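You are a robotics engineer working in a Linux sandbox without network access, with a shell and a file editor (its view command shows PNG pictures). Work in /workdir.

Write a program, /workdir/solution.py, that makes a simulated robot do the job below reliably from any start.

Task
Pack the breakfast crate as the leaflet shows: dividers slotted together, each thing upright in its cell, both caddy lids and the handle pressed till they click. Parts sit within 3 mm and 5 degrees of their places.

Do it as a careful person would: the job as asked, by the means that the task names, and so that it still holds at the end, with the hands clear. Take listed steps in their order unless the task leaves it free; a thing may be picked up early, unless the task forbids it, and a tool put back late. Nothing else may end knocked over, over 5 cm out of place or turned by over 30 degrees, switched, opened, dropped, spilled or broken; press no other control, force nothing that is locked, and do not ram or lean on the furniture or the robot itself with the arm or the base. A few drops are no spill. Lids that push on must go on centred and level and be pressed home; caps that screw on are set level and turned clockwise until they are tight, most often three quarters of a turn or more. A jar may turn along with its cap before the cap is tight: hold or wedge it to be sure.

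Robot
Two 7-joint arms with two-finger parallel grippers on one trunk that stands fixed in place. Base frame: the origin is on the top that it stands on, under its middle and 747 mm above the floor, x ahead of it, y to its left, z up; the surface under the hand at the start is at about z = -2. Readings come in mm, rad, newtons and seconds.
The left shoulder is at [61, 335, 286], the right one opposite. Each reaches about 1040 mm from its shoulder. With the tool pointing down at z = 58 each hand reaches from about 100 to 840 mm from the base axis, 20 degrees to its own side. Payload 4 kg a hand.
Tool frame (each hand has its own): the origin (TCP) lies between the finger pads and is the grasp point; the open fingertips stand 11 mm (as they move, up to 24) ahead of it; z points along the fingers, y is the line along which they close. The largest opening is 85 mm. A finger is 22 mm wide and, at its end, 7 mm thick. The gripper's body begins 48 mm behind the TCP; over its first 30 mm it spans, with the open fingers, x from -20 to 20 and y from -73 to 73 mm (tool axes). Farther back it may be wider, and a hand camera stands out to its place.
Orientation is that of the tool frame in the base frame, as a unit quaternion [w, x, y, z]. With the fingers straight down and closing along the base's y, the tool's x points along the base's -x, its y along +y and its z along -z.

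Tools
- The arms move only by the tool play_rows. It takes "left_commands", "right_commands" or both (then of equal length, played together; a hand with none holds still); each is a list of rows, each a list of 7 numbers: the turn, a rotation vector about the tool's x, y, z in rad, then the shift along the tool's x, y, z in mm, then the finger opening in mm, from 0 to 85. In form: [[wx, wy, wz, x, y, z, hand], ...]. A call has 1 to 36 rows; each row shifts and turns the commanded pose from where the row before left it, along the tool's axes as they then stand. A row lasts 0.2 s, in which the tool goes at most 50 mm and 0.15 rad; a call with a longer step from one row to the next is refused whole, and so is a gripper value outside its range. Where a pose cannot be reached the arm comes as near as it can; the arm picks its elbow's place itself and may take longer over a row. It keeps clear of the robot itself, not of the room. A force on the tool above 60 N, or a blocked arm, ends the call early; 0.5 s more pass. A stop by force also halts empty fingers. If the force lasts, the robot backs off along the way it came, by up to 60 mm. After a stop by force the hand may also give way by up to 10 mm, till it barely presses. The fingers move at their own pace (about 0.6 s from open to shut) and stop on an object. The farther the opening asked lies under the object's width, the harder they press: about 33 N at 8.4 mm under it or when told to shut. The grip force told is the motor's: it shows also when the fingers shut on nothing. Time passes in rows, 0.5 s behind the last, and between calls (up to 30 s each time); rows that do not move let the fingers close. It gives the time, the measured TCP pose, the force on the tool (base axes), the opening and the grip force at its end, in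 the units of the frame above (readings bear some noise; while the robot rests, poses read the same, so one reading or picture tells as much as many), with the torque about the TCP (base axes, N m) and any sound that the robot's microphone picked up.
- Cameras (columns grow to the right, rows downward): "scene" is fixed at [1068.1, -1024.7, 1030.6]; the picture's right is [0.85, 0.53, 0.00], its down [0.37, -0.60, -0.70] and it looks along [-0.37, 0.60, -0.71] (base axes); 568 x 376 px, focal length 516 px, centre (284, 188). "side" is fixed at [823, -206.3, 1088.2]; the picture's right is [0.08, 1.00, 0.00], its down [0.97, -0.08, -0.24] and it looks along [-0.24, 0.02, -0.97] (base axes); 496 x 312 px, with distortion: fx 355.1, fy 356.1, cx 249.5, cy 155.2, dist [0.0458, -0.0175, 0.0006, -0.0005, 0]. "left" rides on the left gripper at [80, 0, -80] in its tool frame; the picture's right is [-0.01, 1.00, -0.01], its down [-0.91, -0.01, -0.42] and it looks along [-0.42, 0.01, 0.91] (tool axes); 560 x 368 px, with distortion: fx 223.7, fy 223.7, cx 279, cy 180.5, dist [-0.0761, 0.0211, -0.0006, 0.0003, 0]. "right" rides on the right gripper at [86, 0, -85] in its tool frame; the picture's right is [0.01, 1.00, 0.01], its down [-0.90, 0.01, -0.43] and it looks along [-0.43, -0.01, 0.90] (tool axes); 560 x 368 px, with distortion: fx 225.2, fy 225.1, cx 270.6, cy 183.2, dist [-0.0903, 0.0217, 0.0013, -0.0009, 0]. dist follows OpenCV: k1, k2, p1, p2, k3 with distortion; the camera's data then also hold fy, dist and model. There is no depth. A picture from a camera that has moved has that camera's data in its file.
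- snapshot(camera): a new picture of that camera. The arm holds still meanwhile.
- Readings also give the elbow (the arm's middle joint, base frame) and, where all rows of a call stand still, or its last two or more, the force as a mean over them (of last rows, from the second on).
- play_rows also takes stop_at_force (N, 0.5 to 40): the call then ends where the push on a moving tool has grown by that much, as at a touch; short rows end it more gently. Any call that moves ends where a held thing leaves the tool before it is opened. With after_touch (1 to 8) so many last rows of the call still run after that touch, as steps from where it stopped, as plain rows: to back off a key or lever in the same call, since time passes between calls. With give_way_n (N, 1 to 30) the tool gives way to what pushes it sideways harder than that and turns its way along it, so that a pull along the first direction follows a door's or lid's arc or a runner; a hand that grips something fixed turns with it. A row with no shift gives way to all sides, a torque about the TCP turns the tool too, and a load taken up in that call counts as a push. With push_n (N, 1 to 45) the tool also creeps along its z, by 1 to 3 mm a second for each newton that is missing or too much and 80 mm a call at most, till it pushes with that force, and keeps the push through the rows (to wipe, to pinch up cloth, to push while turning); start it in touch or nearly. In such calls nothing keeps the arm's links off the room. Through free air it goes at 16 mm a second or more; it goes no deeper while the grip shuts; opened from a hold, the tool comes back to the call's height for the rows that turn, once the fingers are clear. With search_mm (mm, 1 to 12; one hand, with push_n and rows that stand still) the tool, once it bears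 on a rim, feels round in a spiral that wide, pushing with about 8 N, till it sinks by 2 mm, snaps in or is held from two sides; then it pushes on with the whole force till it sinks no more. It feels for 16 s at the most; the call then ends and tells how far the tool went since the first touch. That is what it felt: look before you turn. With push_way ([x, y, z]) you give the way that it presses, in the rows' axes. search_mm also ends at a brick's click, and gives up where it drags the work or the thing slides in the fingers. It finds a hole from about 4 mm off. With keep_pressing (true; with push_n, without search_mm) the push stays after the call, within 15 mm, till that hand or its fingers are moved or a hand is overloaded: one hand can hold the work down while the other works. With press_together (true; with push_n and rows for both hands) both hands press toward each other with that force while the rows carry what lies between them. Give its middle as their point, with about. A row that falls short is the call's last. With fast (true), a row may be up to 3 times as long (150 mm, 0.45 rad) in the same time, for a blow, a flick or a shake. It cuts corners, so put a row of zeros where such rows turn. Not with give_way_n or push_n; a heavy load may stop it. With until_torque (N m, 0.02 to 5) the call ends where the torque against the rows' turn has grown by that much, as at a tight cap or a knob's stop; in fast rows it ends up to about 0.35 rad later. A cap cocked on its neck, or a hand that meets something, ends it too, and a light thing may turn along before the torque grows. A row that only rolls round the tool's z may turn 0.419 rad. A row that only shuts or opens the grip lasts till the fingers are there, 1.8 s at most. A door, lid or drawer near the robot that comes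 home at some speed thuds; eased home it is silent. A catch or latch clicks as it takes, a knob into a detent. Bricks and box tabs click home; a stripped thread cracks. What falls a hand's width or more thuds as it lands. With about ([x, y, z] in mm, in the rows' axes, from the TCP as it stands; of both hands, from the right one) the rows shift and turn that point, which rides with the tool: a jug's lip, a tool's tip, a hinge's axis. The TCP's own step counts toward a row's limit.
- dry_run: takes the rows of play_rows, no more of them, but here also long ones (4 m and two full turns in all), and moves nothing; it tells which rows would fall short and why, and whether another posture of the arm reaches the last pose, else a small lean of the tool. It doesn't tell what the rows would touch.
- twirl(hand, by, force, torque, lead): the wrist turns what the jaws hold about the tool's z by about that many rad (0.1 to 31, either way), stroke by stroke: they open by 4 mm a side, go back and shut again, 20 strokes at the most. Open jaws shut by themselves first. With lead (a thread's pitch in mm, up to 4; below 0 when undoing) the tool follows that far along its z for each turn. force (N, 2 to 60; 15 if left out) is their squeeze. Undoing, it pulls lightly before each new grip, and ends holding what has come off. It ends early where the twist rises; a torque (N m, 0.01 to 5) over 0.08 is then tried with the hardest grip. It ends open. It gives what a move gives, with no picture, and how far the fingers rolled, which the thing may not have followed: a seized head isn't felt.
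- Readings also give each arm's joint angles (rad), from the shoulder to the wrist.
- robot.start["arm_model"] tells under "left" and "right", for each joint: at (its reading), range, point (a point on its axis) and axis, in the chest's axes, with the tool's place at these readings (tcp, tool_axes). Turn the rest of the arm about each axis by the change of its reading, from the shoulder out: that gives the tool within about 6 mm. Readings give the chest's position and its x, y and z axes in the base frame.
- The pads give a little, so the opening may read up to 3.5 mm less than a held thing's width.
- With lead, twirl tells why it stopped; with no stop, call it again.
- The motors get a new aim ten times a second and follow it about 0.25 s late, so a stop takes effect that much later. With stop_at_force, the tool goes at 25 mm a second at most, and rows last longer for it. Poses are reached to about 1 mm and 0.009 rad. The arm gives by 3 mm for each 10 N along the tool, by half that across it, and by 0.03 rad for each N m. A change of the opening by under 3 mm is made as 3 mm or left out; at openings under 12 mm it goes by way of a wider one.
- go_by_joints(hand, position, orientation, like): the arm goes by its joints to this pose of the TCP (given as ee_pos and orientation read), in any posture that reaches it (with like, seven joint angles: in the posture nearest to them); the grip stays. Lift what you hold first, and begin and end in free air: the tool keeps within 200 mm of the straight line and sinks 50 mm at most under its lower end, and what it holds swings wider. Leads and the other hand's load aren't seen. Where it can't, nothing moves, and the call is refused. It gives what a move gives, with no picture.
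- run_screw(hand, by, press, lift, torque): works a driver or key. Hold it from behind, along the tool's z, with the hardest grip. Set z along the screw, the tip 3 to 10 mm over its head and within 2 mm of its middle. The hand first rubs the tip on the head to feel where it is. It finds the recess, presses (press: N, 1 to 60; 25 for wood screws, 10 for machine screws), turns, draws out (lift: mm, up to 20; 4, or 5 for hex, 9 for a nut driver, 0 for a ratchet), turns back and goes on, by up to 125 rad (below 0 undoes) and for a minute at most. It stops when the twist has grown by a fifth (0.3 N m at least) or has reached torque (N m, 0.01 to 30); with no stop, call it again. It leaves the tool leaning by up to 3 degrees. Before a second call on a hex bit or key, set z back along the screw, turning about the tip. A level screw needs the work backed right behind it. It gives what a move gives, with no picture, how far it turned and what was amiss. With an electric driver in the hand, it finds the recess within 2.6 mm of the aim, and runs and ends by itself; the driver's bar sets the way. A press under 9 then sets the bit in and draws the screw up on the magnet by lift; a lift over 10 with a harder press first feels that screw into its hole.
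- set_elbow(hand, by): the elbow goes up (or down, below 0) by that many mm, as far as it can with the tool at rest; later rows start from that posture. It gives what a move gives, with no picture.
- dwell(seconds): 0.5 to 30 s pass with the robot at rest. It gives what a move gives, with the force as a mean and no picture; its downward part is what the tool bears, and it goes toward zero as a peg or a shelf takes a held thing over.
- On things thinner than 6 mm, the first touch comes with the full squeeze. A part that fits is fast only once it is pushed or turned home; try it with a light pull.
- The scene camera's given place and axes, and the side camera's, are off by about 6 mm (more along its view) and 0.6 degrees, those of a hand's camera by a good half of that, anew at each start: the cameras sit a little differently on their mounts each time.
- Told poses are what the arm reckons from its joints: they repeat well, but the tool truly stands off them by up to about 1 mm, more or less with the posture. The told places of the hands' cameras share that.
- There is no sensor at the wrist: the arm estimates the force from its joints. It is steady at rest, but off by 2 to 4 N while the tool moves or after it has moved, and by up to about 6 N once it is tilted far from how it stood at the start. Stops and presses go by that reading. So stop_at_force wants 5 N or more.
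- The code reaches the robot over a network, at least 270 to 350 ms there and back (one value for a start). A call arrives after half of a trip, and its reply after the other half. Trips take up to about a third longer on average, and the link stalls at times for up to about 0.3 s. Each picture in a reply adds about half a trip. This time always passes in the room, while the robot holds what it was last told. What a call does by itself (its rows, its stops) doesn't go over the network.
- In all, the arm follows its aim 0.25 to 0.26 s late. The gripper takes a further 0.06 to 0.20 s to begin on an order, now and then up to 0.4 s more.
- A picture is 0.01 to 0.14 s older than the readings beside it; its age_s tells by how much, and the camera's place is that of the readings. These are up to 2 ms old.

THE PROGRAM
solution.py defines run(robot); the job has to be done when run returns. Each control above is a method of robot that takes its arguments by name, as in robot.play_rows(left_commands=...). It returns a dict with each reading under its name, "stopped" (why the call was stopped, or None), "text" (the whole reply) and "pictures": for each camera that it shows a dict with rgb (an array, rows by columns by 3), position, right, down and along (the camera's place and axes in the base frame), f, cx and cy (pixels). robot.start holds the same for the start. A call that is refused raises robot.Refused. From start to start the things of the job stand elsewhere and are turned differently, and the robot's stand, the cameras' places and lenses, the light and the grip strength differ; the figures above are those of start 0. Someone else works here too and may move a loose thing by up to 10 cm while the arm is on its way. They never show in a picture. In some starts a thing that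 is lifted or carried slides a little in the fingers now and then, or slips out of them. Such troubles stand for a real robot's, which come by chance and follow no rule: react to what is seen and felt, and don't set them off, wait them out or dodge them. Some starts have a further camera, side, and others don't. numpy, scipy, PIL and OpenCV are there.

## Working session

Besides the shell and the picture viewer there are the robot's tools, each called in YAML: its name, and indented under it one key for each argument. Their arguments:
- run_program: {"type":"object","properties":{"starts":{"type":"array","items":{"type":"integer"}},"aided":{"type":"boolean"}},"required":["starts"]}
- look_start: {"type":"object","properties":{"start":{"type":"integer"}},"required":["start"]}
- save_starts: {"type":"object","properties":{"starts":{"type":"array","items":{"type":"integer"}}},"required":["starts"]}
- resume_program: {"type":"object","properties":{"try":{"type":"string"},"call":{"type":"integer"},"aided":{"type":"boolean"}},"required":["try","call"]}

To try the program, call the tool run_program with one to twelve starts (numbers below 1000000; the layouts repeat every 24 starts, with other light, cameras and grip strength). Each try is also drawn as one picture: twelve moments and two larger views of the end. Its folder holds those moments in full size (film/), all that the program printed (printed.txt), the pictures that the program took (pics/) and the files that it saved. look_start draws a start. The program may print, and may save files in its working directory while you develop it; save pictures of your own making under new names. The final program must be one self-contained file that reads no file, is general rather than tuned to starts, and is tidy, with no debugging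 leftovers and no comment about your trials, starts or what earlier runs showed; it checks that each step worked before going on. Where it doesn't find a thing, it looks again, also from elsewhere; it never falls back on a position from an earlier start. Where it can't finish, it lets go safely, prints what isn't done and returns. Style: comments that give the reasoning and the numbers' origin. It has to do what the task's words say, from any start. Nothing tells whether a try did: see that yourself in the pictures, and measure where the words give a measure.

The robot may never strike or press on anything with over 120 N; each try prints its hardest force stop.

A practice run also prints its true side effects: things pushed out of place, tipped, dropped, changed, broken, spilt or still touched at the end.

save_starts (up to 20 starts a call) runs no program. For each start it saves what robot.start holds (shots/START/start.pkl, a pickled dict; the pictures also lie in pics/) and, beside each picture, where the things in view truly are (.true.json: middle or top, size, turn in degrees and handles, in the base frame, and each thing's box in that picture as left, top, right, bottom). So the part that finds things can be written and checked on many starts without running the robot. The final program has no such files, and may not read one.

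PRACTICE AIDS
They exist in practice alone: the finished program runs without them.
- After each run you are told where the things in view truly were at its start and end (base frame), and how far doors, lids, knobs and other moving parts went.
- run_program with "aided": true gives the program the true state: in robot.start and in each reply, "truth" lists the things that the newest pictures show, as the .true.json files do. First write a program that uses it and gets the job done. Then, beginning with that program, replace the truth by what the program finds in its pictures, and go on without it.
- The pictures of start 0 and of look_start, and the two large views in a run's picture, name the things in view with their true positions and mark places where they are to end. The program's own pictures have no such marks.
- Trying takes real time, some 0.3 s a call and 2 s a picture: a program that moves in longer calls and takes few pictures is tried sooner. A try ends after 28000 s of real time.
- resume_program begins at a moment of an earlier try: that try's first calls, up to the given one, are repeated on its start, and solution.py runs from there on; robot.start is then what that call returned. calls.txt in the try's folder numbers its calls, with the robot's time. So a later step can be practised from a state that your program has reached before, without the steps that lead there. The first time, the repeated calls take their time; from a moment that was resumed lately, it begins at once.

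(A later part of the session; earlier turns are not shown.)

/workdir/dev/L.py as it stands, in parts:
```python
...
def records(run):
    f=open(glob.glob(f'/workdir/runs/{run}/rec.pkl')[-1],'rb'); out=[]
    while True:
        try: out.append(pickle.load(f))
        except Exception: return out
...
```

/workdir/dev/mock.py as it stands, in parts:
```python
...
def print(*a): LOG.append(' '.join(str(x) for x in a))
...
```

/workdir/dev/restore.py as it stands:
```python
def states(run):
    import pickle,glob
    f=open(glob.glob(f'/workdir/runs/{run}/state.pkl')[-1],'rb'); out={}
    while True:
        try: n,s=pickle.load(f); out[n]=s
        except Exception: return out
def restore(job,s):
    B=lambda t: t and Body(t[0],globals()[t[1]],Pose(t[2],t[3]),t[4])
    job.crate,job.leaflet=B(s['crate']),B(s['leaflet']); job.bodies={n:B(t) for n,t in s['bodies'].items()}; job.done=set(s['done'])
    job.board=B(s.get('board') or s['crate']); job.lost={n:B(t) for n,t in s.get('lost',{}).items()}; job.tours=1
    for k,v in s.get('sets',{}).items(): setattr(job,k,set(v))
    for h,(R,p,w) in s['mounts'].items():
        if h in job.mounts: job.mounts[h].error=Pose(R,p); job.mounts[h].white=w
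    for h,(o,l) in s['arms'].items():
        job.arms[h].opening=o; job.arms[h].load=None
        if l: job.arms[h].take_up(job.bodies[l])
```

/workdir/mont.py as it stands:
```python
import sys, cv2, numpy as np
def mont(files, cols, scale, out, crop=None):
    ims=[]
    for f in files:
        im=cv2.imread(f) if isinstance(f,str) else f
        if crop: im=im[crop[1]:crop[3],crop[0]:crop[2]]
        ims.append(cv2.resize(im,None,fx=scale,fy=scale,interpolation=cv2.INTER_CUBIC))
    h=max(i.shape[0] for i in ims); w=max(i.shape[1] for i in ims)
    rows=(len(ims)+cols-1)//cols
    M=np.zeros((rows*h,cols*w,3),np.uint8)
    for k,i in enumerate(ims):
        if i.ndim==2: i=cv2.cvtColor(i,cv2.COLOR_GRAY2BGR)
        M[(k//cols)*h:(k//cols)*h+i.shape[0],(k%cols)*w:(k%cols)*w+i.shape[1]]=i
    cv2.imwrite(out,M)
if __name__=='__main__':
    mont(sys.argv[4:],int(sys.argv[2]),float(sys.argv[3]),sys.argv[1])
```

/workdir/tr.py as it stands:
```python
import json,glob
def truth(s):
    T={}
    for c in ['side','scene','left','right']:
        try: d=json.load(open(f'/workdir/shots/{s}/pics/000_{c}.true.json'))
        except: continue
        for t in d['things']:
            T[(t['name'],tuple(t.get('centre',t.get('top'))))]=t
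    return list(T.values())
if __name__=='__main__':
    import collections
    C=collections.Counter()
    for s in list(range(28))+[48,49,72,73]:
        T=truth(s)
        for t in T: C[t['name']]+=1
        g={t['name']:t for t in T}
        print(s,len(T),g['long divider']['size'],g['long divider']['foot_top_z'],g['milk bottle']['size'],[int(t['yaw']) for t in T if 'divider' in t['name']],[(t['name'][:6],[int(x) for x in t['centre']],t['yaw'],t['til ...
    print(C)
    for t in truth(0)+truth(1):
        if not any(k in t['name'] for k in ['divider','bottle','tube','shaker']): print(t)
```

```bash
cd /workdir/dev; cat lg.sh see.py; ./lg.sh 017_start113 160 300 | cut -c1-200; python - <<'E'
from L import *
s=records('017_start115')[0][2]
print(s['arm_model']['right'])
E
```

```text
#!/bin/bash
awk -v a=$2 -v b=$3 '$1>=a && $1<=b' /workdir/runs/$1/log.txt | grep -v ": touch$" | sed 's/  */ /g;s/\[ /[/g' | cut -c1-${4:-125}
# usage: see.py run names scale cols n1 n2 ... (names: comma list, 'all' or '-'; 'z' suffix on scale crops round the first name)
from L import *
P=Past(sys.argv[1]); ims=[]; zoom=sys.argv[3].endswith('z'); sc=float(sys.argv[3].rstrip('z'))
N=[n for a in sys.argv[5:] for n in (P.shots(*map(int,a.split('-'))) if '-' in a else [int(a)])]
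for n in N:
    m=n
    while m+1<len(P.R) and P.R[m+1][0]=='snapshot': m+=1
    j=P.at(m); v=P.view(n)
    B=[] if sys.argv[2]=='-' else j.known() if sys.argv[2]=='all' else [j.crate if k=='crate' else j.bodies[k] for k in sys.argv[2].split(',') if k in j.bodies or k=='crate']
    im=overlay(v,B,sc,1.3,lambda b:j.around(b))
    if zoom and B:
        c=np.clip(v.project(B[0].middle)[0]*sc,(300,220),v.size*sc-(300,220)).astype(int); im=im[c[1]-220:c[1]+220,c[0]-300:c[0]+300].copy()
    cv2.putText(im,f'{n} {v.name}',(5,20),0,.6,(0,255,255),2); ims.append(im)
mont(ims,int(sys.argv[4]),1,'/workdir/v/a.png')
161 anchor left [0.1 -1.5 0. ] [0.7 -1.2 0. ] [0.9 0.89]
161 packed long divider 2 [-0.3 -0.1 -0.5] 0.7 [[0.82, 71.0], [0.49, 65.0]] 0.62
161 short divider 1 273.5
161 pick short divider 3 left -0.3 room 11.3 16 [0. 0. 43.] [513. 303. 49.] [-0. -0. -1.]
164 look [0.3 -0.4 0. ] [0.88 86. ] 0.72
168 grip 3.6 3.9 [0.4 0. -0.4] [0.5 -0.1 0.8]
175 anchor left [-0.2 -0.3 0. ] [0.7 0.5 0. ] [0.93 0.84]
175 load [-0.5 -0. 0.1] -0.1 [[0.73, 39.0], [0.67, 67.0]] 0.83
177 threaded [1.7 -0. 26.6] [-1.3 -0.9 3. ]
178 down [2.1 0.1 0.3] [0.5 -0.3 2.4]
183 anchor left [1.6 -0. 0. ] [2.5 1.2 0. ] [0.91 0.87]
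183 packed short divider 1 [0.2 -0. 0.8] 0.4 [[0.91, 77.0], [0.6, 50.0]] 0.73
183 short divider 2 310.0
183 pick short divider 2 left -0.4 room 19.6 16 [0. 0. 43.] [507. 337. 49.] [-0. -0. -1.]
186 look [0.3 -0.3 -0. ] [0.9 83. ] 0.73
191 grip 3.6 3.9 [0.8 -0.6 -0.3] [0.6 -0.3 0.4]
198 anchor left [-0.1 0.2 0. ] [1. 1.3 0. ] [0.94 0.84]
198 load [0.9 0. -0.8] 0.3 [[0.66, 39.0], [0.67, 67.0]] 0.83
200 threaded [1.6 -0.5 29.4] [-0.7 0.2 6.4]
201 down [1.8 0.2 26.4] [-1.5 -0.5 3.9]
203 down [2.2 0.2 26.3] [1.5 2. 4.1]
205 down [1.6 -0.1 26.6] [0. 0.4 3.4]
208 anchor left [3.8 0.3 0. ] [4.7 1.3 0. ] [0.94 0.83]
208 load [-0.6 0. 1.9] -1.1 [[0.55, 39.0], [0.53, 67.0]] slid 1.95
210 threaded [1.9 -0.2 27. ] [-2. -1.1 0.3]
211 down [2.1 -0.8 -0.9] [-1.9 -0.1 4.5]
216 anchor left [0.8 -0.3 0. ] [1.7 1. 0. ] [0.92 0.89]
216 packed short divider 2 [-1.9 -0.2 -4.2] 4.9 [[0.82, 55.0], [0.63, 41.0]] 0.69
220 grip 3.6 3.9 [-0.2 -0.3 0.1] [0.4 -0.1 0.9]
227 anchor left [0. 0. 0.] [0.9 1.4 0. ] [0.92 0.9 ]
227 packed short divider 2 [-1.5 -0.9 -3.2] 4.0 [[0.84, 57.0], [0.64, 40.0]] 0.69
231 grip 3.6 3.9 [-0.3 -0.1 0.4] [0.6 0.4 1.7]
238 anchor left [-0.1 0.1 0. ] [0.9 1.3 0. ] [0.92 0.9 ]
238 packed short divider 2 [-1.6 -0.2 -3.5] 4.2 [[0.82, 57.0], [0.6, 44.0]] 0.66
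242 grip 3.6 3.9 [-0.2 -1. -1.6] [-0.4 1.5 0. ]
245 short divider 2: it doesn't stay in the middle of its place
245 short divider 3 411.0
245 pick short divider 3 left -0.4 room 19.4 16 [0. 0. 43.] [519. 270. 49.] [-0. -0. -1.]
249 look [0.4 -0.2 0. ] [0.87 86. ] 0.71
254 grip 3.6 3.9 [-0.3 -0. -0.2] [0.8 -0.2 0.9]
261 anchor left [-0. 0.4 0. ] [0.7 1.1 0. ] [0.95 0.93]
261 load [-0.1 0. 1.1] 1.1 [[0.7, 37.0], [0.63, 67.0]] 0.86
263 threaded [2.5 0.3 26.6] [-0.4 -0.3 0.2]
264 down [2.9 0.1 -1.1] [-1.1 0.4 5.8]
271 anchor left [1.5 0. 0. ] [2.1 1.1 0. ] [0.91 0.95]
271 packed short divider 3 [0.1 -0.2 0.9] 0.4 [[0.81, 78.0], [0.73, 53.0]] 0.73
271 short divider 2 447.3
277 anchor left [0.1 0.1 0. ] [0.8 1. 0. ] [0.92 0.89]
277 packed short divider 2 [0. 0.2 0.9] 0.0 [[0.82, 78.0], [0.74, 52.0]] 0.75
277 milk 452.4
277 pick milk right -1.2 room 6.5 62 [1. 9. 45.] [543. -394. 25.] [0. -0.01 -1. ]
280 look [0.6 0.5 0. ] [0.77 77. ] 0.74
284 grip 39.1 41.8 [0.2 -0.2 -0.3] [0.5 1.2 0.1]
285 meet -8.7 [-39. -264. 195.] [-0.25 0.43 -0.87] [0.43 -0.75 -0.5 ] room 34.2
291 load [-0. 0. -0.7] -0.5 [[0.7, 48.0], [0.74, 47.0]] 0.83
295 grip 27.6 28.5 [0.2 0.7 0. ] [-1.8 -0.3 -1.5]
{'at': [-0.01309, 0.35186, -0.6833, 1.46485, 0.22078, 1.4029, 2.46249], 'range': [[-3.05433, 3.05433], [-2.19911, 2.19911], [-3.05433, 3.05433], [0.03491, 2.53073], [-3.05433, 3.05433], [-2.04204, 2.04204], [-3.05433, 3.05433]], 'point': [[60.0, -330.0, -128.3], [59.9, -335.4, 0.0], [132.3, -342.7, 197.5], [201.1, -338.7, 396.4], [357.6, -204.9, 363.1], [438.9, -139.3, 345.4], [438.7, -138.9, 178.0]], 'axis': [[0.0, 0.0, 1.0], [0.0131, 0.9999, 0.0], [-0.3446, 0.0045, -0.9387], [-0.5825, 0.7831, 0.2176], [-0.7685, -0.6179, 0.1665], [-0.6264, 0.7795, 0.0018], [0.0006, -0.0018, 1.0]], 'slides': [False, False,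 False, False, False, False, False], 'tcp': [438.6, -138.6, 35.9], 'tool_axes': [[-1.0, 0.0021, 0.0006], [0.0021, 1.0, 0.0018], [-0.0006, 0.0018, -1.0]]}
```

```bash
cd /workdir; cat tr.py; cat runs/017_start113/printed.txt | head -60; cat src/d_shapes.py
```

```text
import json,glob
def truth(s):
    T={}
    for c in ['side','scene','left','right']:
        try: d=json.load(open(f'/workdir/shots/{s}/pics/000_{c}.true.json'))
        except: continue
        for t in d['things']:
            T[(t['name'],tuple(t.get('centre',t.get('top'))))]=t
    return list(T.values())
if __name__=='__main__':
    import collections
    C=collections.Counter()
    for s in list(range(28))+[48,49,72,73]:
        T=truth(s)
        for t in T: C[t['name']]+=1
        g={t['name']:t for t in T}
        print(s,len(T),g['long divider']['size'],g['long divider']['foot_top_z'],g['milk bottle']['size'],[int(t['yaw']) for t in T if 'divider' in t['name']],[(t['name'][:6],[int(x) for x in t['centre']],t['yaw'],t['tilt']) for t in T if t.get('tilt',0)>2])
    print(C)
    for t in truth(0)+truth(1):
        if not any(k in t['name'] for k in ['divider','bottle','tube','shaker']): print(t)
undone []


# ----------------------------------------------------------------------------------------------
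# The parts of the kit. Their measures were read off close pictures; the whole kit comes a few
# percent larger or smaller, and that one factor is measured on the crate.
# ----------------------------------------------------------------------------------------------

def dotted(pieces, pitch, width):
    """Points along straight pieces, each given as (start, end, further numbers): point, direction, numbers."""
    rows = [np.zeros((0, 6 + width))]
    for a, b, first, last in pieces:
        a, b = vec(*a), vec(*b)
        count = max(round(norm(b - a) / pitch), 1)
        ends = np.r_[a, unit(b - a), first], np.r_[b, unit(b - a), last]
        rows.append(np.linspace(*ends, 2 * count + 1)[1::2])
    return np.split(np.concatenate(rows), (3, 6), 1)


class Shape:
    """Solids and what outlines them: `lines` that always show (start, end and maybe the lighter side),
    `corners` that count only against the background (start, end, the two faces' normals), and `cones`
    (start, end, their radii)."""

    def __init__(self, solids, lines=(), corners=(), cones=(), height=0.0, half=0.0, pitch=5):
        self.solids, self.height, self.half = Solids.join(solids), height, half
        self.lines = dotted([(a, b, *(side or [np.zeros(3)]) * 2) for a, b, *side in lines], pitch, 3)
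        self.corners = dotted([(a, b, np.r_[m, n], np.r_[m, n]) for a, b, m, n in corners], pitch, 6)
        slopes = [(r1 - r0) / norm(vec(*b) - a) for a, b, r0, r1 in cones]
        self.cones = dotted([(a, b, (r0, k), (r1, k)) for (a, b, r0, r1), k in zip(cones, slopes)], pitch, 2)

    def cloud(self):
        return self.solids.surface(12)

    def outline(self, eye):
        """Points, tangents and lighter sides of the edges, and of the cones where the sight grazes them."""
        centre, axis, numbers = self.cones
        radius, slope = numbers[:, :1], numbers[:, 1:]
        along = ((eye - centre) * axis).sum(1, keepdims=True)
        facing = eye - centre - along * axis
        cosine = (radius + slope * along) / (norm(facing)[:, None] + 1e-9)
        grazed = np.abs(cosine[:, 0]) < 0.95
        points, tangents, normals = self.corners
        contour = ((eye - points) * normals[:, :3]).sum(1) * ((eye - points) * normals[:, 3:]).sum(1) < 0
        parts = [self.lines, [v[contour] for v in (points, tangents, 0 * points)]]
        for side in (-1, 1):
            out = unit(cosine * facing + side * np.sqrt(np.maximum(1 - cosine ** 2, 0)) * cross(axis, facing))
            parts.append([v[grazed] for v in (centre + radius * out, unit(axis + slope * out), 0 * out)])
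        return [np.concatenate(column) for column in zip(*parts)]


class Body:
    """A shape at a place. Its origin is the middle of its underside, its z is up when it stands."""

    def __init__(self, name, shape, pose, scale):
        self.name, self.shape, self.pose, self.scale = name, shape, pose, scale

    def at(self, pose):
        return Body(self.name, self.shape, pose, self.scale)

    def point(self, *local):
        return self.pose(vec(*local) * self.scale)

    @property
    def height(self):
        return self.shape.height * self.scale

    @property
    def middle(self):
        return self.point(0, 0, self.shape.height / 2)

    @property
    def top(self):
        return self.point(0, 0, self.shape.height)

    @property
    def tilt(self):
        return angle_between(self.pose.z, UP)

    @property
    def solids(self):
        return self.shape.solids.placed(self.pose, self.scale)

    def outline(self, eye):
        eye = self.pose.local(eye) / self.scale
        points, tangents, lighter = self.shape.outline(eye)
        seen = ~self.shape.solids.hides(points, eye, -0.4)
        return self.pose(points[seen] * self.scale), tangents[seen] @ self.pose.R.T, lighter[seen] @ self.pose.R.T


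def chain(corners):
    return list(zip(corners, corners[1:]))


def rectangle(x, y, z):
    return chain([(-x, -y, z), (x, -y, z), (x, y, z), (-x, y, z), (-x, -y, z)])


def ring(radius, z, count=24):
    return chain([radius / np.cos(np.pi / count) * level(a) + z * UP for a in np.linspace(0, 2 * np.pi, count + 1)])


class Lathe(Shape):
    """A round thing, from its profile of (radius, height). `plain` are heights that show its own colour,
    `lettering` is the height of its printed name."""

    def __init__(self, profile, plain, lettering=0.0, rings=()):
        cones = [(z0 * UP, z1 * UP, r0, r1) for (r0, z0), (r1, z1) in chain(profile) if z1 - z0 > 3]
        solids = [Solids.rod(a, b, min(r0, r1)) for a, b, r0, r1 in cones]
        solids += [Solids.rod(a, a + t * (b - a), r0 + t * (r1 - r0))
                   for a, b, r0, r1 in cones if r0 - r1 > 3 for t in (0.2, 0.45, 0.7)]
        lines = [piece for circle in (profile[0], profile[-1], *rings) for piece in ring(*circle)]
        super().__init__(solids, lines, cones=cones, height=profile[-1][1])
        self.profile, self.plain, self.lettering = np.array(profile), plain, lettering
        self.radius = self.profile[:, 0].max()

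    def radius_at(self, z):
        return np.interp(z, self.profile[:, 1], self.profile[:, 0])


BOTTLE = Lathe([(20.7, 1), (21.3, 3), (21.5, 74.5), (12, 101.5), (14.6, 102), (14.4, 114)], (12, 30, 82), 58)
TUBE = Lathe([(21.2, 0.5), (21.6, 92)], (15, 45, 80), 67)
CADDY = Lathe([(20.8, 0), (20.8, 33), (21.4, 35), (21.4, 65), (19.5, 67), (19, 77)], (10, 25, 40), 57)
JAR = Lathe([(20.8, 1.5), (21.4, 4), (21.4, 49), (20.5, 52), (20.3, 65)], (9, 46, 58), 32, [(21.6, 17), (21.6, 41)])
SHAKER = Lathe([(19.8, 0.4), (20.4, 30), (20.4, 54), (19.7, 67), (15.5, 72)], (10, 22, 60), 44, [(19.7, 67)])
LID = Lathe([(21.5, 0), (21.5, 14.2)], (8,))

# The crate's frame: x points to its front, away from the leaflet, y to the side where the dividers wait.
FLOOR, RIM, DIVIDER_HEIGHT = 6.0, 38.0, 44.0
BOARD_X, BOARD_Y, BOARD_THICKNESS = (-114, 182), (-404, 404), 9.0
HANDLE_SPAN, HANDLE_BAR = 131.5, 123.2
# Fixed on the board: two rows of blocks that hold the dividers on edge, and two sockets for the handle.
RACK = Solids.join([*(Solids.box((x - 9, x + 9), (177, 331), (0, 13)) for x in (-18, 86)),
                    *(Solids.box((x - 7, x + 7), (357, 387), (0, 26)) for x in (-98, 165))])


def crate_shape(inner_x=88.6, inner_y=118.6, wall=7.8):
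    outer_x, outer_y = inner_x + wall, inner_y + wall
    solids = [Solids.box((-outer_x, outer_x), (-outer_y, outer_y), (0, FLOOR))]
    lines = rectangle(outer_x, outer_y, 0)
    for s in (-1, 1):
        solids += [Solids.box((s * inner_x, s * outer_x), (-outer_y, outer_y), (0, RIM)),
                   Solids.box((-outer_x, outer_x), (s * inner_y, s * outer_y), (0, RIM))]
        lines += [((s * inner_x, y - 20, RIM), (s * inner_x, y + 20, RIM), s * EX) for y in (-90, -30, 30, 90)]
        lines += [((x - 20, s * inner_y, RIM), (x + 20, s * inner_y, RIM), s * EY) for x in (-60, 0, 60)]
        lines += [((s * outer_x, -outer_y, RIM), (s * outer_x, outer_y, RIM), -EX * (s > 0)),
                  ((-outer_x, s * outer_y, RIM), (outer_x, s * outer_y, RIM), -s * EY)]
    return Shape(solids, lines, height=RIM)


def divider_shape(half, slots, slot_z):
    """A board on edge, along its x. Its slots open at the height `slot_z`."""
    top = DIVIDER_HEIGHT
    stops = [-half + 3] + [x + k for x in slots for k in (-5, 5)] + [half - 3]
    corners = []
    for s in (-1, 1):
        for z, out in ((0, -UP), (top, UP)):
            ends = stops if z == slot_z else (stops[0], stops[-1])
            corners += [((a, 2 * s, z), (b, 2 * s, z), s * EY, out) for a, b in zip(ends[::2], ends[1::2])]
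        corners += [((k * half, 2 * s, 3), (k * half, 2 * s, top - 2), s * EY, k * EX) for k in (-1, 1)]
        corners += [((s * half, -1, top), (s * half, 1, top), s * EX, UP)] * 3
    shape = Shape([Solids.box((-half, half), (-2, 2), (0, top))], corners=corners, height=top, half=half)
    shape.slots = [(x, abs(slot_z - depth)) for x in slots for depth in (5, 10, 15)]
    return shape


def handle_shape():
    """A round bar along x on two flat legs."""
    top = HANDLE_BAR + 8
    solids, corners = [Solids.rod((-HANDLE_SPAN, 0, HANDLE_BAR), (HANDLE_SPAN, 0, HANDLE_BAR), 8)], []
    for x in (-HANDLE_SPAN, HANDLE_SPAN):
        solids.append(Solids.box((x - 1.5, x + 1.5), (-8, 8), (0, top)))
        for k in (-1, 1):
            face = x + 1.5 * k
            corners += [((face, 8 * s, 6), (face, 8 * s, top), k * EX, s * EY) for s in (-1, 1)]
            corners += [((face, -7, z), (face, 7, z), k * EX, out) for z, out in ((0, -UP), (top, UP))]
    return Shape(solids, corners=corners, cones=[((-122, 0, HANDLE_BAR), (122, 0, HANDLE_BAR), 8, 8)],
                 height=top, half=HANDLE_SPAN)


def leaflet_shape(half=196, length=280):
    """A card that leans back at 60 degrees from its lower edge, with its prop behind it."""
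    lean = Pose(rot(-30 * DEG * EY))
    corners = lean([(0, -half, 0), (0, half, 0), (0, half, length), (0, -half, length), (0, -half, 0)])
    inward = [unit(lean((0, 0, length / 2)) - (a + b) / 2) for a, b in chain(corners)]
    return Shape([Solids.box((-60, 0), (-half, half), (0, length)).placed(lean),
                  Solids.box((-200, -100), (-half, half), (0, 170))],
                 [(a, b, side) for (a, b), side in zip(chain(corners), inward)], pitch=10)


def pads_shape(opening=85.2):
    w, tip = opening / 2, tip_reach(opening)
    lines = []
    for side in (-1, 1):
        lines += [((-7, side * w, tip), (7, side * w, tip)),
                  ((11, side * (w + 2), tip - 37.5), (11, side * (w + 6), tip - 37.5))]
        lines += [((x, side * y, tip - 4), (x, side * y, tip - 36)) for x, y in ((-11, w), (11, w + 1), (11, w + 6.6))]
    return Shape([], lines, pitch=1)


CRATE, HANDLE, LEAFLET, PADS = crate_shape(), handle_shape(), leaflet_shape(), pads_shape()
LONG, SHORT = divider_shape(118, (-60, 0, 60), DIVIDER_HEIGHT), divider_shape(88, (-30, 30), 0)
```

```bash
cd /workdir/dev; OMP_NUM_THREADS=1 python see.py 017_start113 "short divider 2" 3z 2 214-216 275-277; cat ../src/c_view.py
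```

```text
# ----------------------------------------------------------------------------------------------
# Pictures, and the fitting of a known shape to the edges in them
# ----------------------------------------------------------------------------------------------

CLEAR_EDGE = 0.05       # a slope of the tones (per pixel) that is surely an edge: five times the grain


def tones_of(rgb):
    """Brightness and two colour differences, on a log scale so that shade changes them little."""
    # The offset of 25 grey levels keeps the grain of dark parts small. Colour counts about twice as
    # much as brightness, since shadows and wood grain have next to none.
    mix = np.array([[1 / 3, 1 / 3, 1 / 3], [1.2, -1.2, 0], [0.5, 0.5, -1.0]], np.float32)
    return np.log(np.asarray(rgb, np.float32) + 25) @ mix.T


def orientations(tones):
    """Edges as strength (0 to 1) times cosine and sine of twice their normal's angle from the first axis."""
    gx, gy = np.gradient(tones, axis=(0, 1))
    field = np.stack([(gx * gx - gy * gy).sum(-1), 2 * (gx * gy).sum(-1)], -1)
    return field / (norm(field)[..., None] + CLEAR_EDGE ** 2)


class Mount:
    """How a camera truly sits against its told place: a small pose in the camera's own axes."""

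    def __init__(self):
        self.error, self.white = Pose(), np.ones(3)


class View:
    """One picture with its camera. `cover` holds those parts of the robot that may be in the way."""

    def __init__(self, picture, mount, cover):
        self.mount = mount
        self.told = Pose(np.array([picture["right"], picture["down"], picture["along"]], float).T,
                         picture["position"])
        self.cover = cover.only(cover.distances(self.told.p[None])[:, 0] > 25)      # but for its own housing
        self.focal = vec(picture["f"], picture.get("fy", picture["f"]))
        self.centre = vec(picture["cx"], picture["cy"]) - 0.5
        self.lens = np.array(picture.get("dist", np.zeros(5)), float)
        self.rgb = np.asarray(picture["rgb"], np.uint8)
        self.size = vec(*self.rgb.shape[1::-1])

    @property
    def pose(self):
        return self.told * self.mount.error

    def smooth(self):
        return cv2.GaussianBlur(self.rgb.astype(np.float32), (0, 0), 0.6)

    def field(self):
        return orientations(tones_of(self.smooth))

    def open(self):
        """1 where a pixel shows the room, 0 where it shows the robot."""
        width, height = self.size.astype(int)
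        pixels = np.stack(np.meshgrid(np.arange(3.5, width, 8), np.arange(3.5, height, 8)), -1)
        far = self.pose.p + 2500 * self.rays(pixels.reshape(-1, 2))
        free = ~self.cover.hides(far, self.pose.p, 3).reshape(pixels.shape[:2])
        return cv2.resize(free.astype(np.uint8), (width, height), interpolation=cv2.INTER_NEAREST)

    def rays(self, pixels):
        matrix = np.array([[self.focal[0], 0, self.centre[0]], [0, self.focal[1], self.centre[1]], [0, 0, 1]])
        flat = cv2.undistortPoints(np.array(pixels, float)[:, None], matrix, self.lens)[:, 0]
        return unit(np.column_stack([flat, np.ones(len(flat))])) @ self.pose.R.T

    def project(self, points):
        """Pixels of the points, and whether they lie in the picture."""
        q = self.pose.local(points)
        depth = np.maximum(q[..., 2], 1)
        x, y = q[..., 0] / depth, q[..., 1] / depth
        k1, k2, p1, p2, k3 = self.lens
        r = np.minimum(x * x + y * y, 4)
        radial = 1 + r * (k1 + r * (k2 + r * k3)) + 2 * (p1 * y + p2 * x)
        u = (x * radial + p2 * r) * self.focal[0] + self.centre[0]
        v = (y * radial + p1 * r) * self.focal[1] + self.centre[1]
        inside = (depth > 15) & (r < 4) & (u > 3) & (u < self.size[0] - 4) & (v > 3) & (v < self.size[1] - 4)
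        return np.stack([u, v], -1), inside

    def sees(self, points, others=None):
        seen = self.project(points)[1]
        seen[seen] = ~self.cover.hides(points[seen], self.pose.p, 2.5)
        if others is not None:
            seen[seen] = ~others.hides(points[seen], self.pose.p, -0.5)
        return seen

    def sample(self, pixels, image=None):
        """The picture at a table of pixels. OpenCV takes tables of 1 to 32767 rows."""
        if not pixels.size:
            return np.zeros(pixels.shape[:2] + (3,))
        return np.concatenate([cv2.remap(self.smooth if image is None else image, np.float32(pixels[k:k + 30000]), None,
                                         cv2.INTER_LINEAR, borderMode=cv2.BORDER_REPLICATE)
                               for k in range(0, len(pixels), 30000)])


class Edges:
    """The edges that one view shows within `reach` mm of the outline of a body."""

    def __init__(self, body, view, others, reach):
        points, tangents, lighter = body.outline(view.pose.p)
        seen = view.sees(points, others)
        self.view, self.points, self.count = view, points[seen], int(seen.sum())
        if not self.count:
            return
        nearby = view.project(self.points[:, None] + 0.1 * np.eye(4, 3))[0]
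        self.pixels, flow = nearby[:, 3], (nearby[:, :3] - nearby[:, 3:]) / 0.1
        along = unit((flow * tangents[seen, :, None]).sum(1))
        across = along[:, ::-1] * (1, -1)
        self.gain = (flow * across[:, None]).sum(-1)       # pixels across the edge for each mm moved
        limit = np.clip(reach * norm(self.gain), 2, 24)[:, None]
        steps = np.arange(-np.ceil(limit.max()) - 1.5, np.ceil(limit.max()) + 1.6, 0.5)
        line = self.pixels[:, None] + steps[:, None] * across[:, None]
        before, on, after = (view.sample(line + k * along[:, None]) for k in (-1.2, 0, 1.2))
        profile = (before + on + after) / 3
        # An edge lies where the plain grey levels are steepest; the log scale would pull it to the dark side.
        slope = norm(profile[:, 2:] - profile[:, :-2])
        left, mid, right = slope[:, :-2], slope[:, 1:-1], slope[:, 2:]
        offset = steps[2:-2] + 0.25 * (right - left) / np.maximum(2 * mid - left - right, 1e-6)
        peak = (mid >= left) & (mid > right) & (np.abs(offset) <= limit)
        # What changes along the outline as well is texture or another thing's edge, not this one's.
        tones = tones_of(profile)
        rise = tones[:, 3:-1] - tones[:, 1:-3]
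        drift = norm(tones_of(after) - tones_of(before))[:, 2:-2] / 2.4
        contrast = np.where(peak, np.maximum(norm(rise) - 1.5 * drift, 0), 0)
        strength = contrast ** 2 / (contrast ** 2 + (CLEAR_EDGE / 2) ** 2)
        strength[rise[..., 0] * (self.gain * lighter[seen]).sum(1)[:, None] < 0] *= 0.2
        best = (strength * contrast ** 0.3 * (1 - 0.6 * np.minimum((offset / limit) ** 2, 1))).argmax(1)
        rows = np.arange(self.count)
        self.strength = strength[rows, best]
        self.offset = np.where(self.strength > 0, offset[rows, best], 0)


def robust_step(design, offsets, strength, prior_design, prior_offsets, width):
    """Least squares in which offsets far beyond `width` pixels lose their say."""
    step = np.zeros(design.shape[1])
    for spread in (3 * width, 2 * width, width, width, width):
        weight = strength / (1 + ((offsets - design @ step) / spread) ** 2) ** 2
        step = np.linalg.solve((design.T * weight) @ design + prior_design.T @ prior_design,
                               (design.T * weight) @ offsets + prior_design.T @ prior_offsets)
    return step


def fit(body, views, others=None, reaches=(6, 3, 1.5), free="xyzRPY", frame=None):
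    """Moves a body onto its edges. `free`: shifts x y z, turns R P Y about these axes, s for size.

    The axes are those of `frame`, or the base's at the body's middle.
    """
    columns = ["xyzRPYs".index(letter) for letter in free]
    damping = np.diag(vec(0.3, 0.3, 0.3, 12, 12, 12, 60)[columns])
    for reach in reaches:
        found = [e for e in (Edges(body, view, others, reach) for view in views) if e.count]
        if not found:
            break
        views = [e.view for e in found]
        points, gain, offset, strength = (np.concatenate([getattr(e, key) for e in found])
                                          for key in ("points", "gain", "offset", "strength"))
        axes = frame or Pose(p=body.middle)
        design = np.column_stack([gain @ axes.R, cross(points - axes.p, gain) @ axes.R,
                                  (gain * (points - body.pose.p)).sum(1)])
        step = np.zeros(7)
        step[columns] = robust_step(design[:, columns], offset, strength, damping, np.zeros(len(columns)),
                                    np.maximum(0.4 * reach * norm(gain), 0.9))
        body.pose = body.pose.turned(rot(axes.R @ step[3:6]), axes.p).shifted(axes.R @ step[:3])
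        body.scale *= 1 + step[6]
    return body


def support(body, views, others=None, within=1.0):
    """The share of a body's visible outline that lies on an edge, and how many points were visible."""
    hits = count = 0
    for view in views:
        edges = Edges(body, view, others, 1.5 * within)
        if edges.count:
            width = np.maximum(within * norm(edges.gain), 1.0)
            hits += (edges.strength * np.exp(-0.5 * (edges.offset / width) ** 4)).sum()
            count += edges.count
    return hits / max(count, 1), count


def evidence(body, views, others, within=1.3, chance=0.4):
    """How many more points of a body's outline lie on edges than the share that does so by chance."""
    share, count = support(body, views, others, within)
    return (share - chance) * count


def edge_votes(view, points, tangents):
    """For points (tries by outline points): how well an edge runs along the tangents there, -1 to 1."""
    pixels, inside = view.project(points)
    middle = points[len(points) // 2]
    du, dv = unit(view.project(middle + 0.1 * tangents)[0] - view.project(middle)[0]).T
    field = view.sample(pixels, view.field)
    return (field[..., 0] * (du * du - dv * dv) - field[..., 1] * (2 * du * dv)) * inside


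def shift_search(body, views, reach, pitch, others=None, axes=np.eye(3)):
    """Tries a body at all shifts within `reach` along the three axes and leaves it at the best."""
    counts = itertools.product(*(range(-int(r / pitch), int(r / pitch) + 1) for r in reach))
    shifts = pitch * np.array(list(counts)) @ axes.T
    score = -1e-6 * norm(shifts)
    for view in views:
        points, tangents, _ = body.outline(view.pose.p)
        seen = np.flatnonzero(view.sees(points, others))[::1 + len(points) // 80]
        if len(seen):
            score += np.maximum(edge_votes(view, points[seen] + shifts[:, None], tangents[seen]), 0).sum(1)
    body.pose = body.pose.shifted(shifts[score.argmax()])
    return body


def finger_view(views, camera):
    """The mean of one hand's pictures, in its tool frame: the open fingers stay sharp, the room blurs.

    The camera's mount is shifted so that the pads lie where they are known to be.
    """
    last = views[-1]
    picture = dict(rgb=np.mean([view.rgb for view in views], 0), position=camera.p, right=camera.x, down=camera.y,
                   along=camera.z, f=last.focal[0], fy=last.focal[1], cx=last.centre[0] + 0.5,
                   cy=last.centre[1] + 0.5, dist=last.lens)
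    view = View(picture, last.mount, Solids.join([]))
    pads = shift_search(Body("pads", PADS, Pose(), 1.0), [view], (13, 13, 13), 1.3)
    fit(pads, [view], reaches=(1.5, 1), free="xyz")
    view.mount.error = view.mount.error * Pose(p=-pads.pose.p @ camera.R)
    return view


def calibrate(crate, views, finger_views, reaches=(3, 2, 1.5, 1.5)):
    """Fits the crate and the cameras' mounts together.

    The fingers tell where a camera sits. An error in its aim turns with the wrist while the crate
    stays, so pictures from several turns of the wrist tell that. The priors are the told 3.5 mm and
    0.35 degrees, taken three times as firmly because neighbouring edge points err together.
    """
    mounts = [view.mount for view in finger_views]
    pads = Body("pads", PADS, Pose(), 1.0)
    firmness = 3 / vec(3.5, 3.5, 3.5, *[0.35 * DEG] * 3)
    prior = np.diag(np.concatenate([vec(0.1, 0.1, 0.1, 5, 30)] + [firmness] * len(mounts)))
    for reach in reaches:
        found = [Edges(crate, view, None, reach) for view in views] + [Edges(pads, v, None, 1) for v in finger_views]
        found = [e for e in found if e.count]
        blocks = []
        for e in found:
            camera, arm = e.view.pose, e.points - crate.pose.p
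            block = np.zeros((e.count, len(prior)))
            if e.view not in finger_views:
                block[:, :5] = np.column_stack([e.gain, cross(arm, e.gain)[:, 2], (e.gain * arm).sum(1)])
            first = 5 + 6 * mounts.index(e.view.mount)
            block[:, first:first + 3] = -e.gain @ camera.R
            block[:, first + 3:first + 6] = -cross(e.points - camera.p, e.gain) @ camera.R
            blocks.append(block)
        now = np.concatenate([np.zeros(5)] + [np.r_[m.error.p, rotvec(m.error.R)] for m in mounts])
        step = robust_step(np.concatenate(blocks), np.concatenate([e.offset for e in found]),
                           np.concatenate([e.strength for e in found]), prior, -prior @ now, max(0.4 * reach, 0.9))
        crate.pose = crate.pose.turned(rot(step[3] * UP), crate.pose.p).shifted(step[:3])
        crate.scale *= 1 + step[4]
        for mount, change in zip(mounts, step[5:].reshape(-1, 6)):
            mount.error = mount.error * Pose(rot(change[3:]), change[:3])
```

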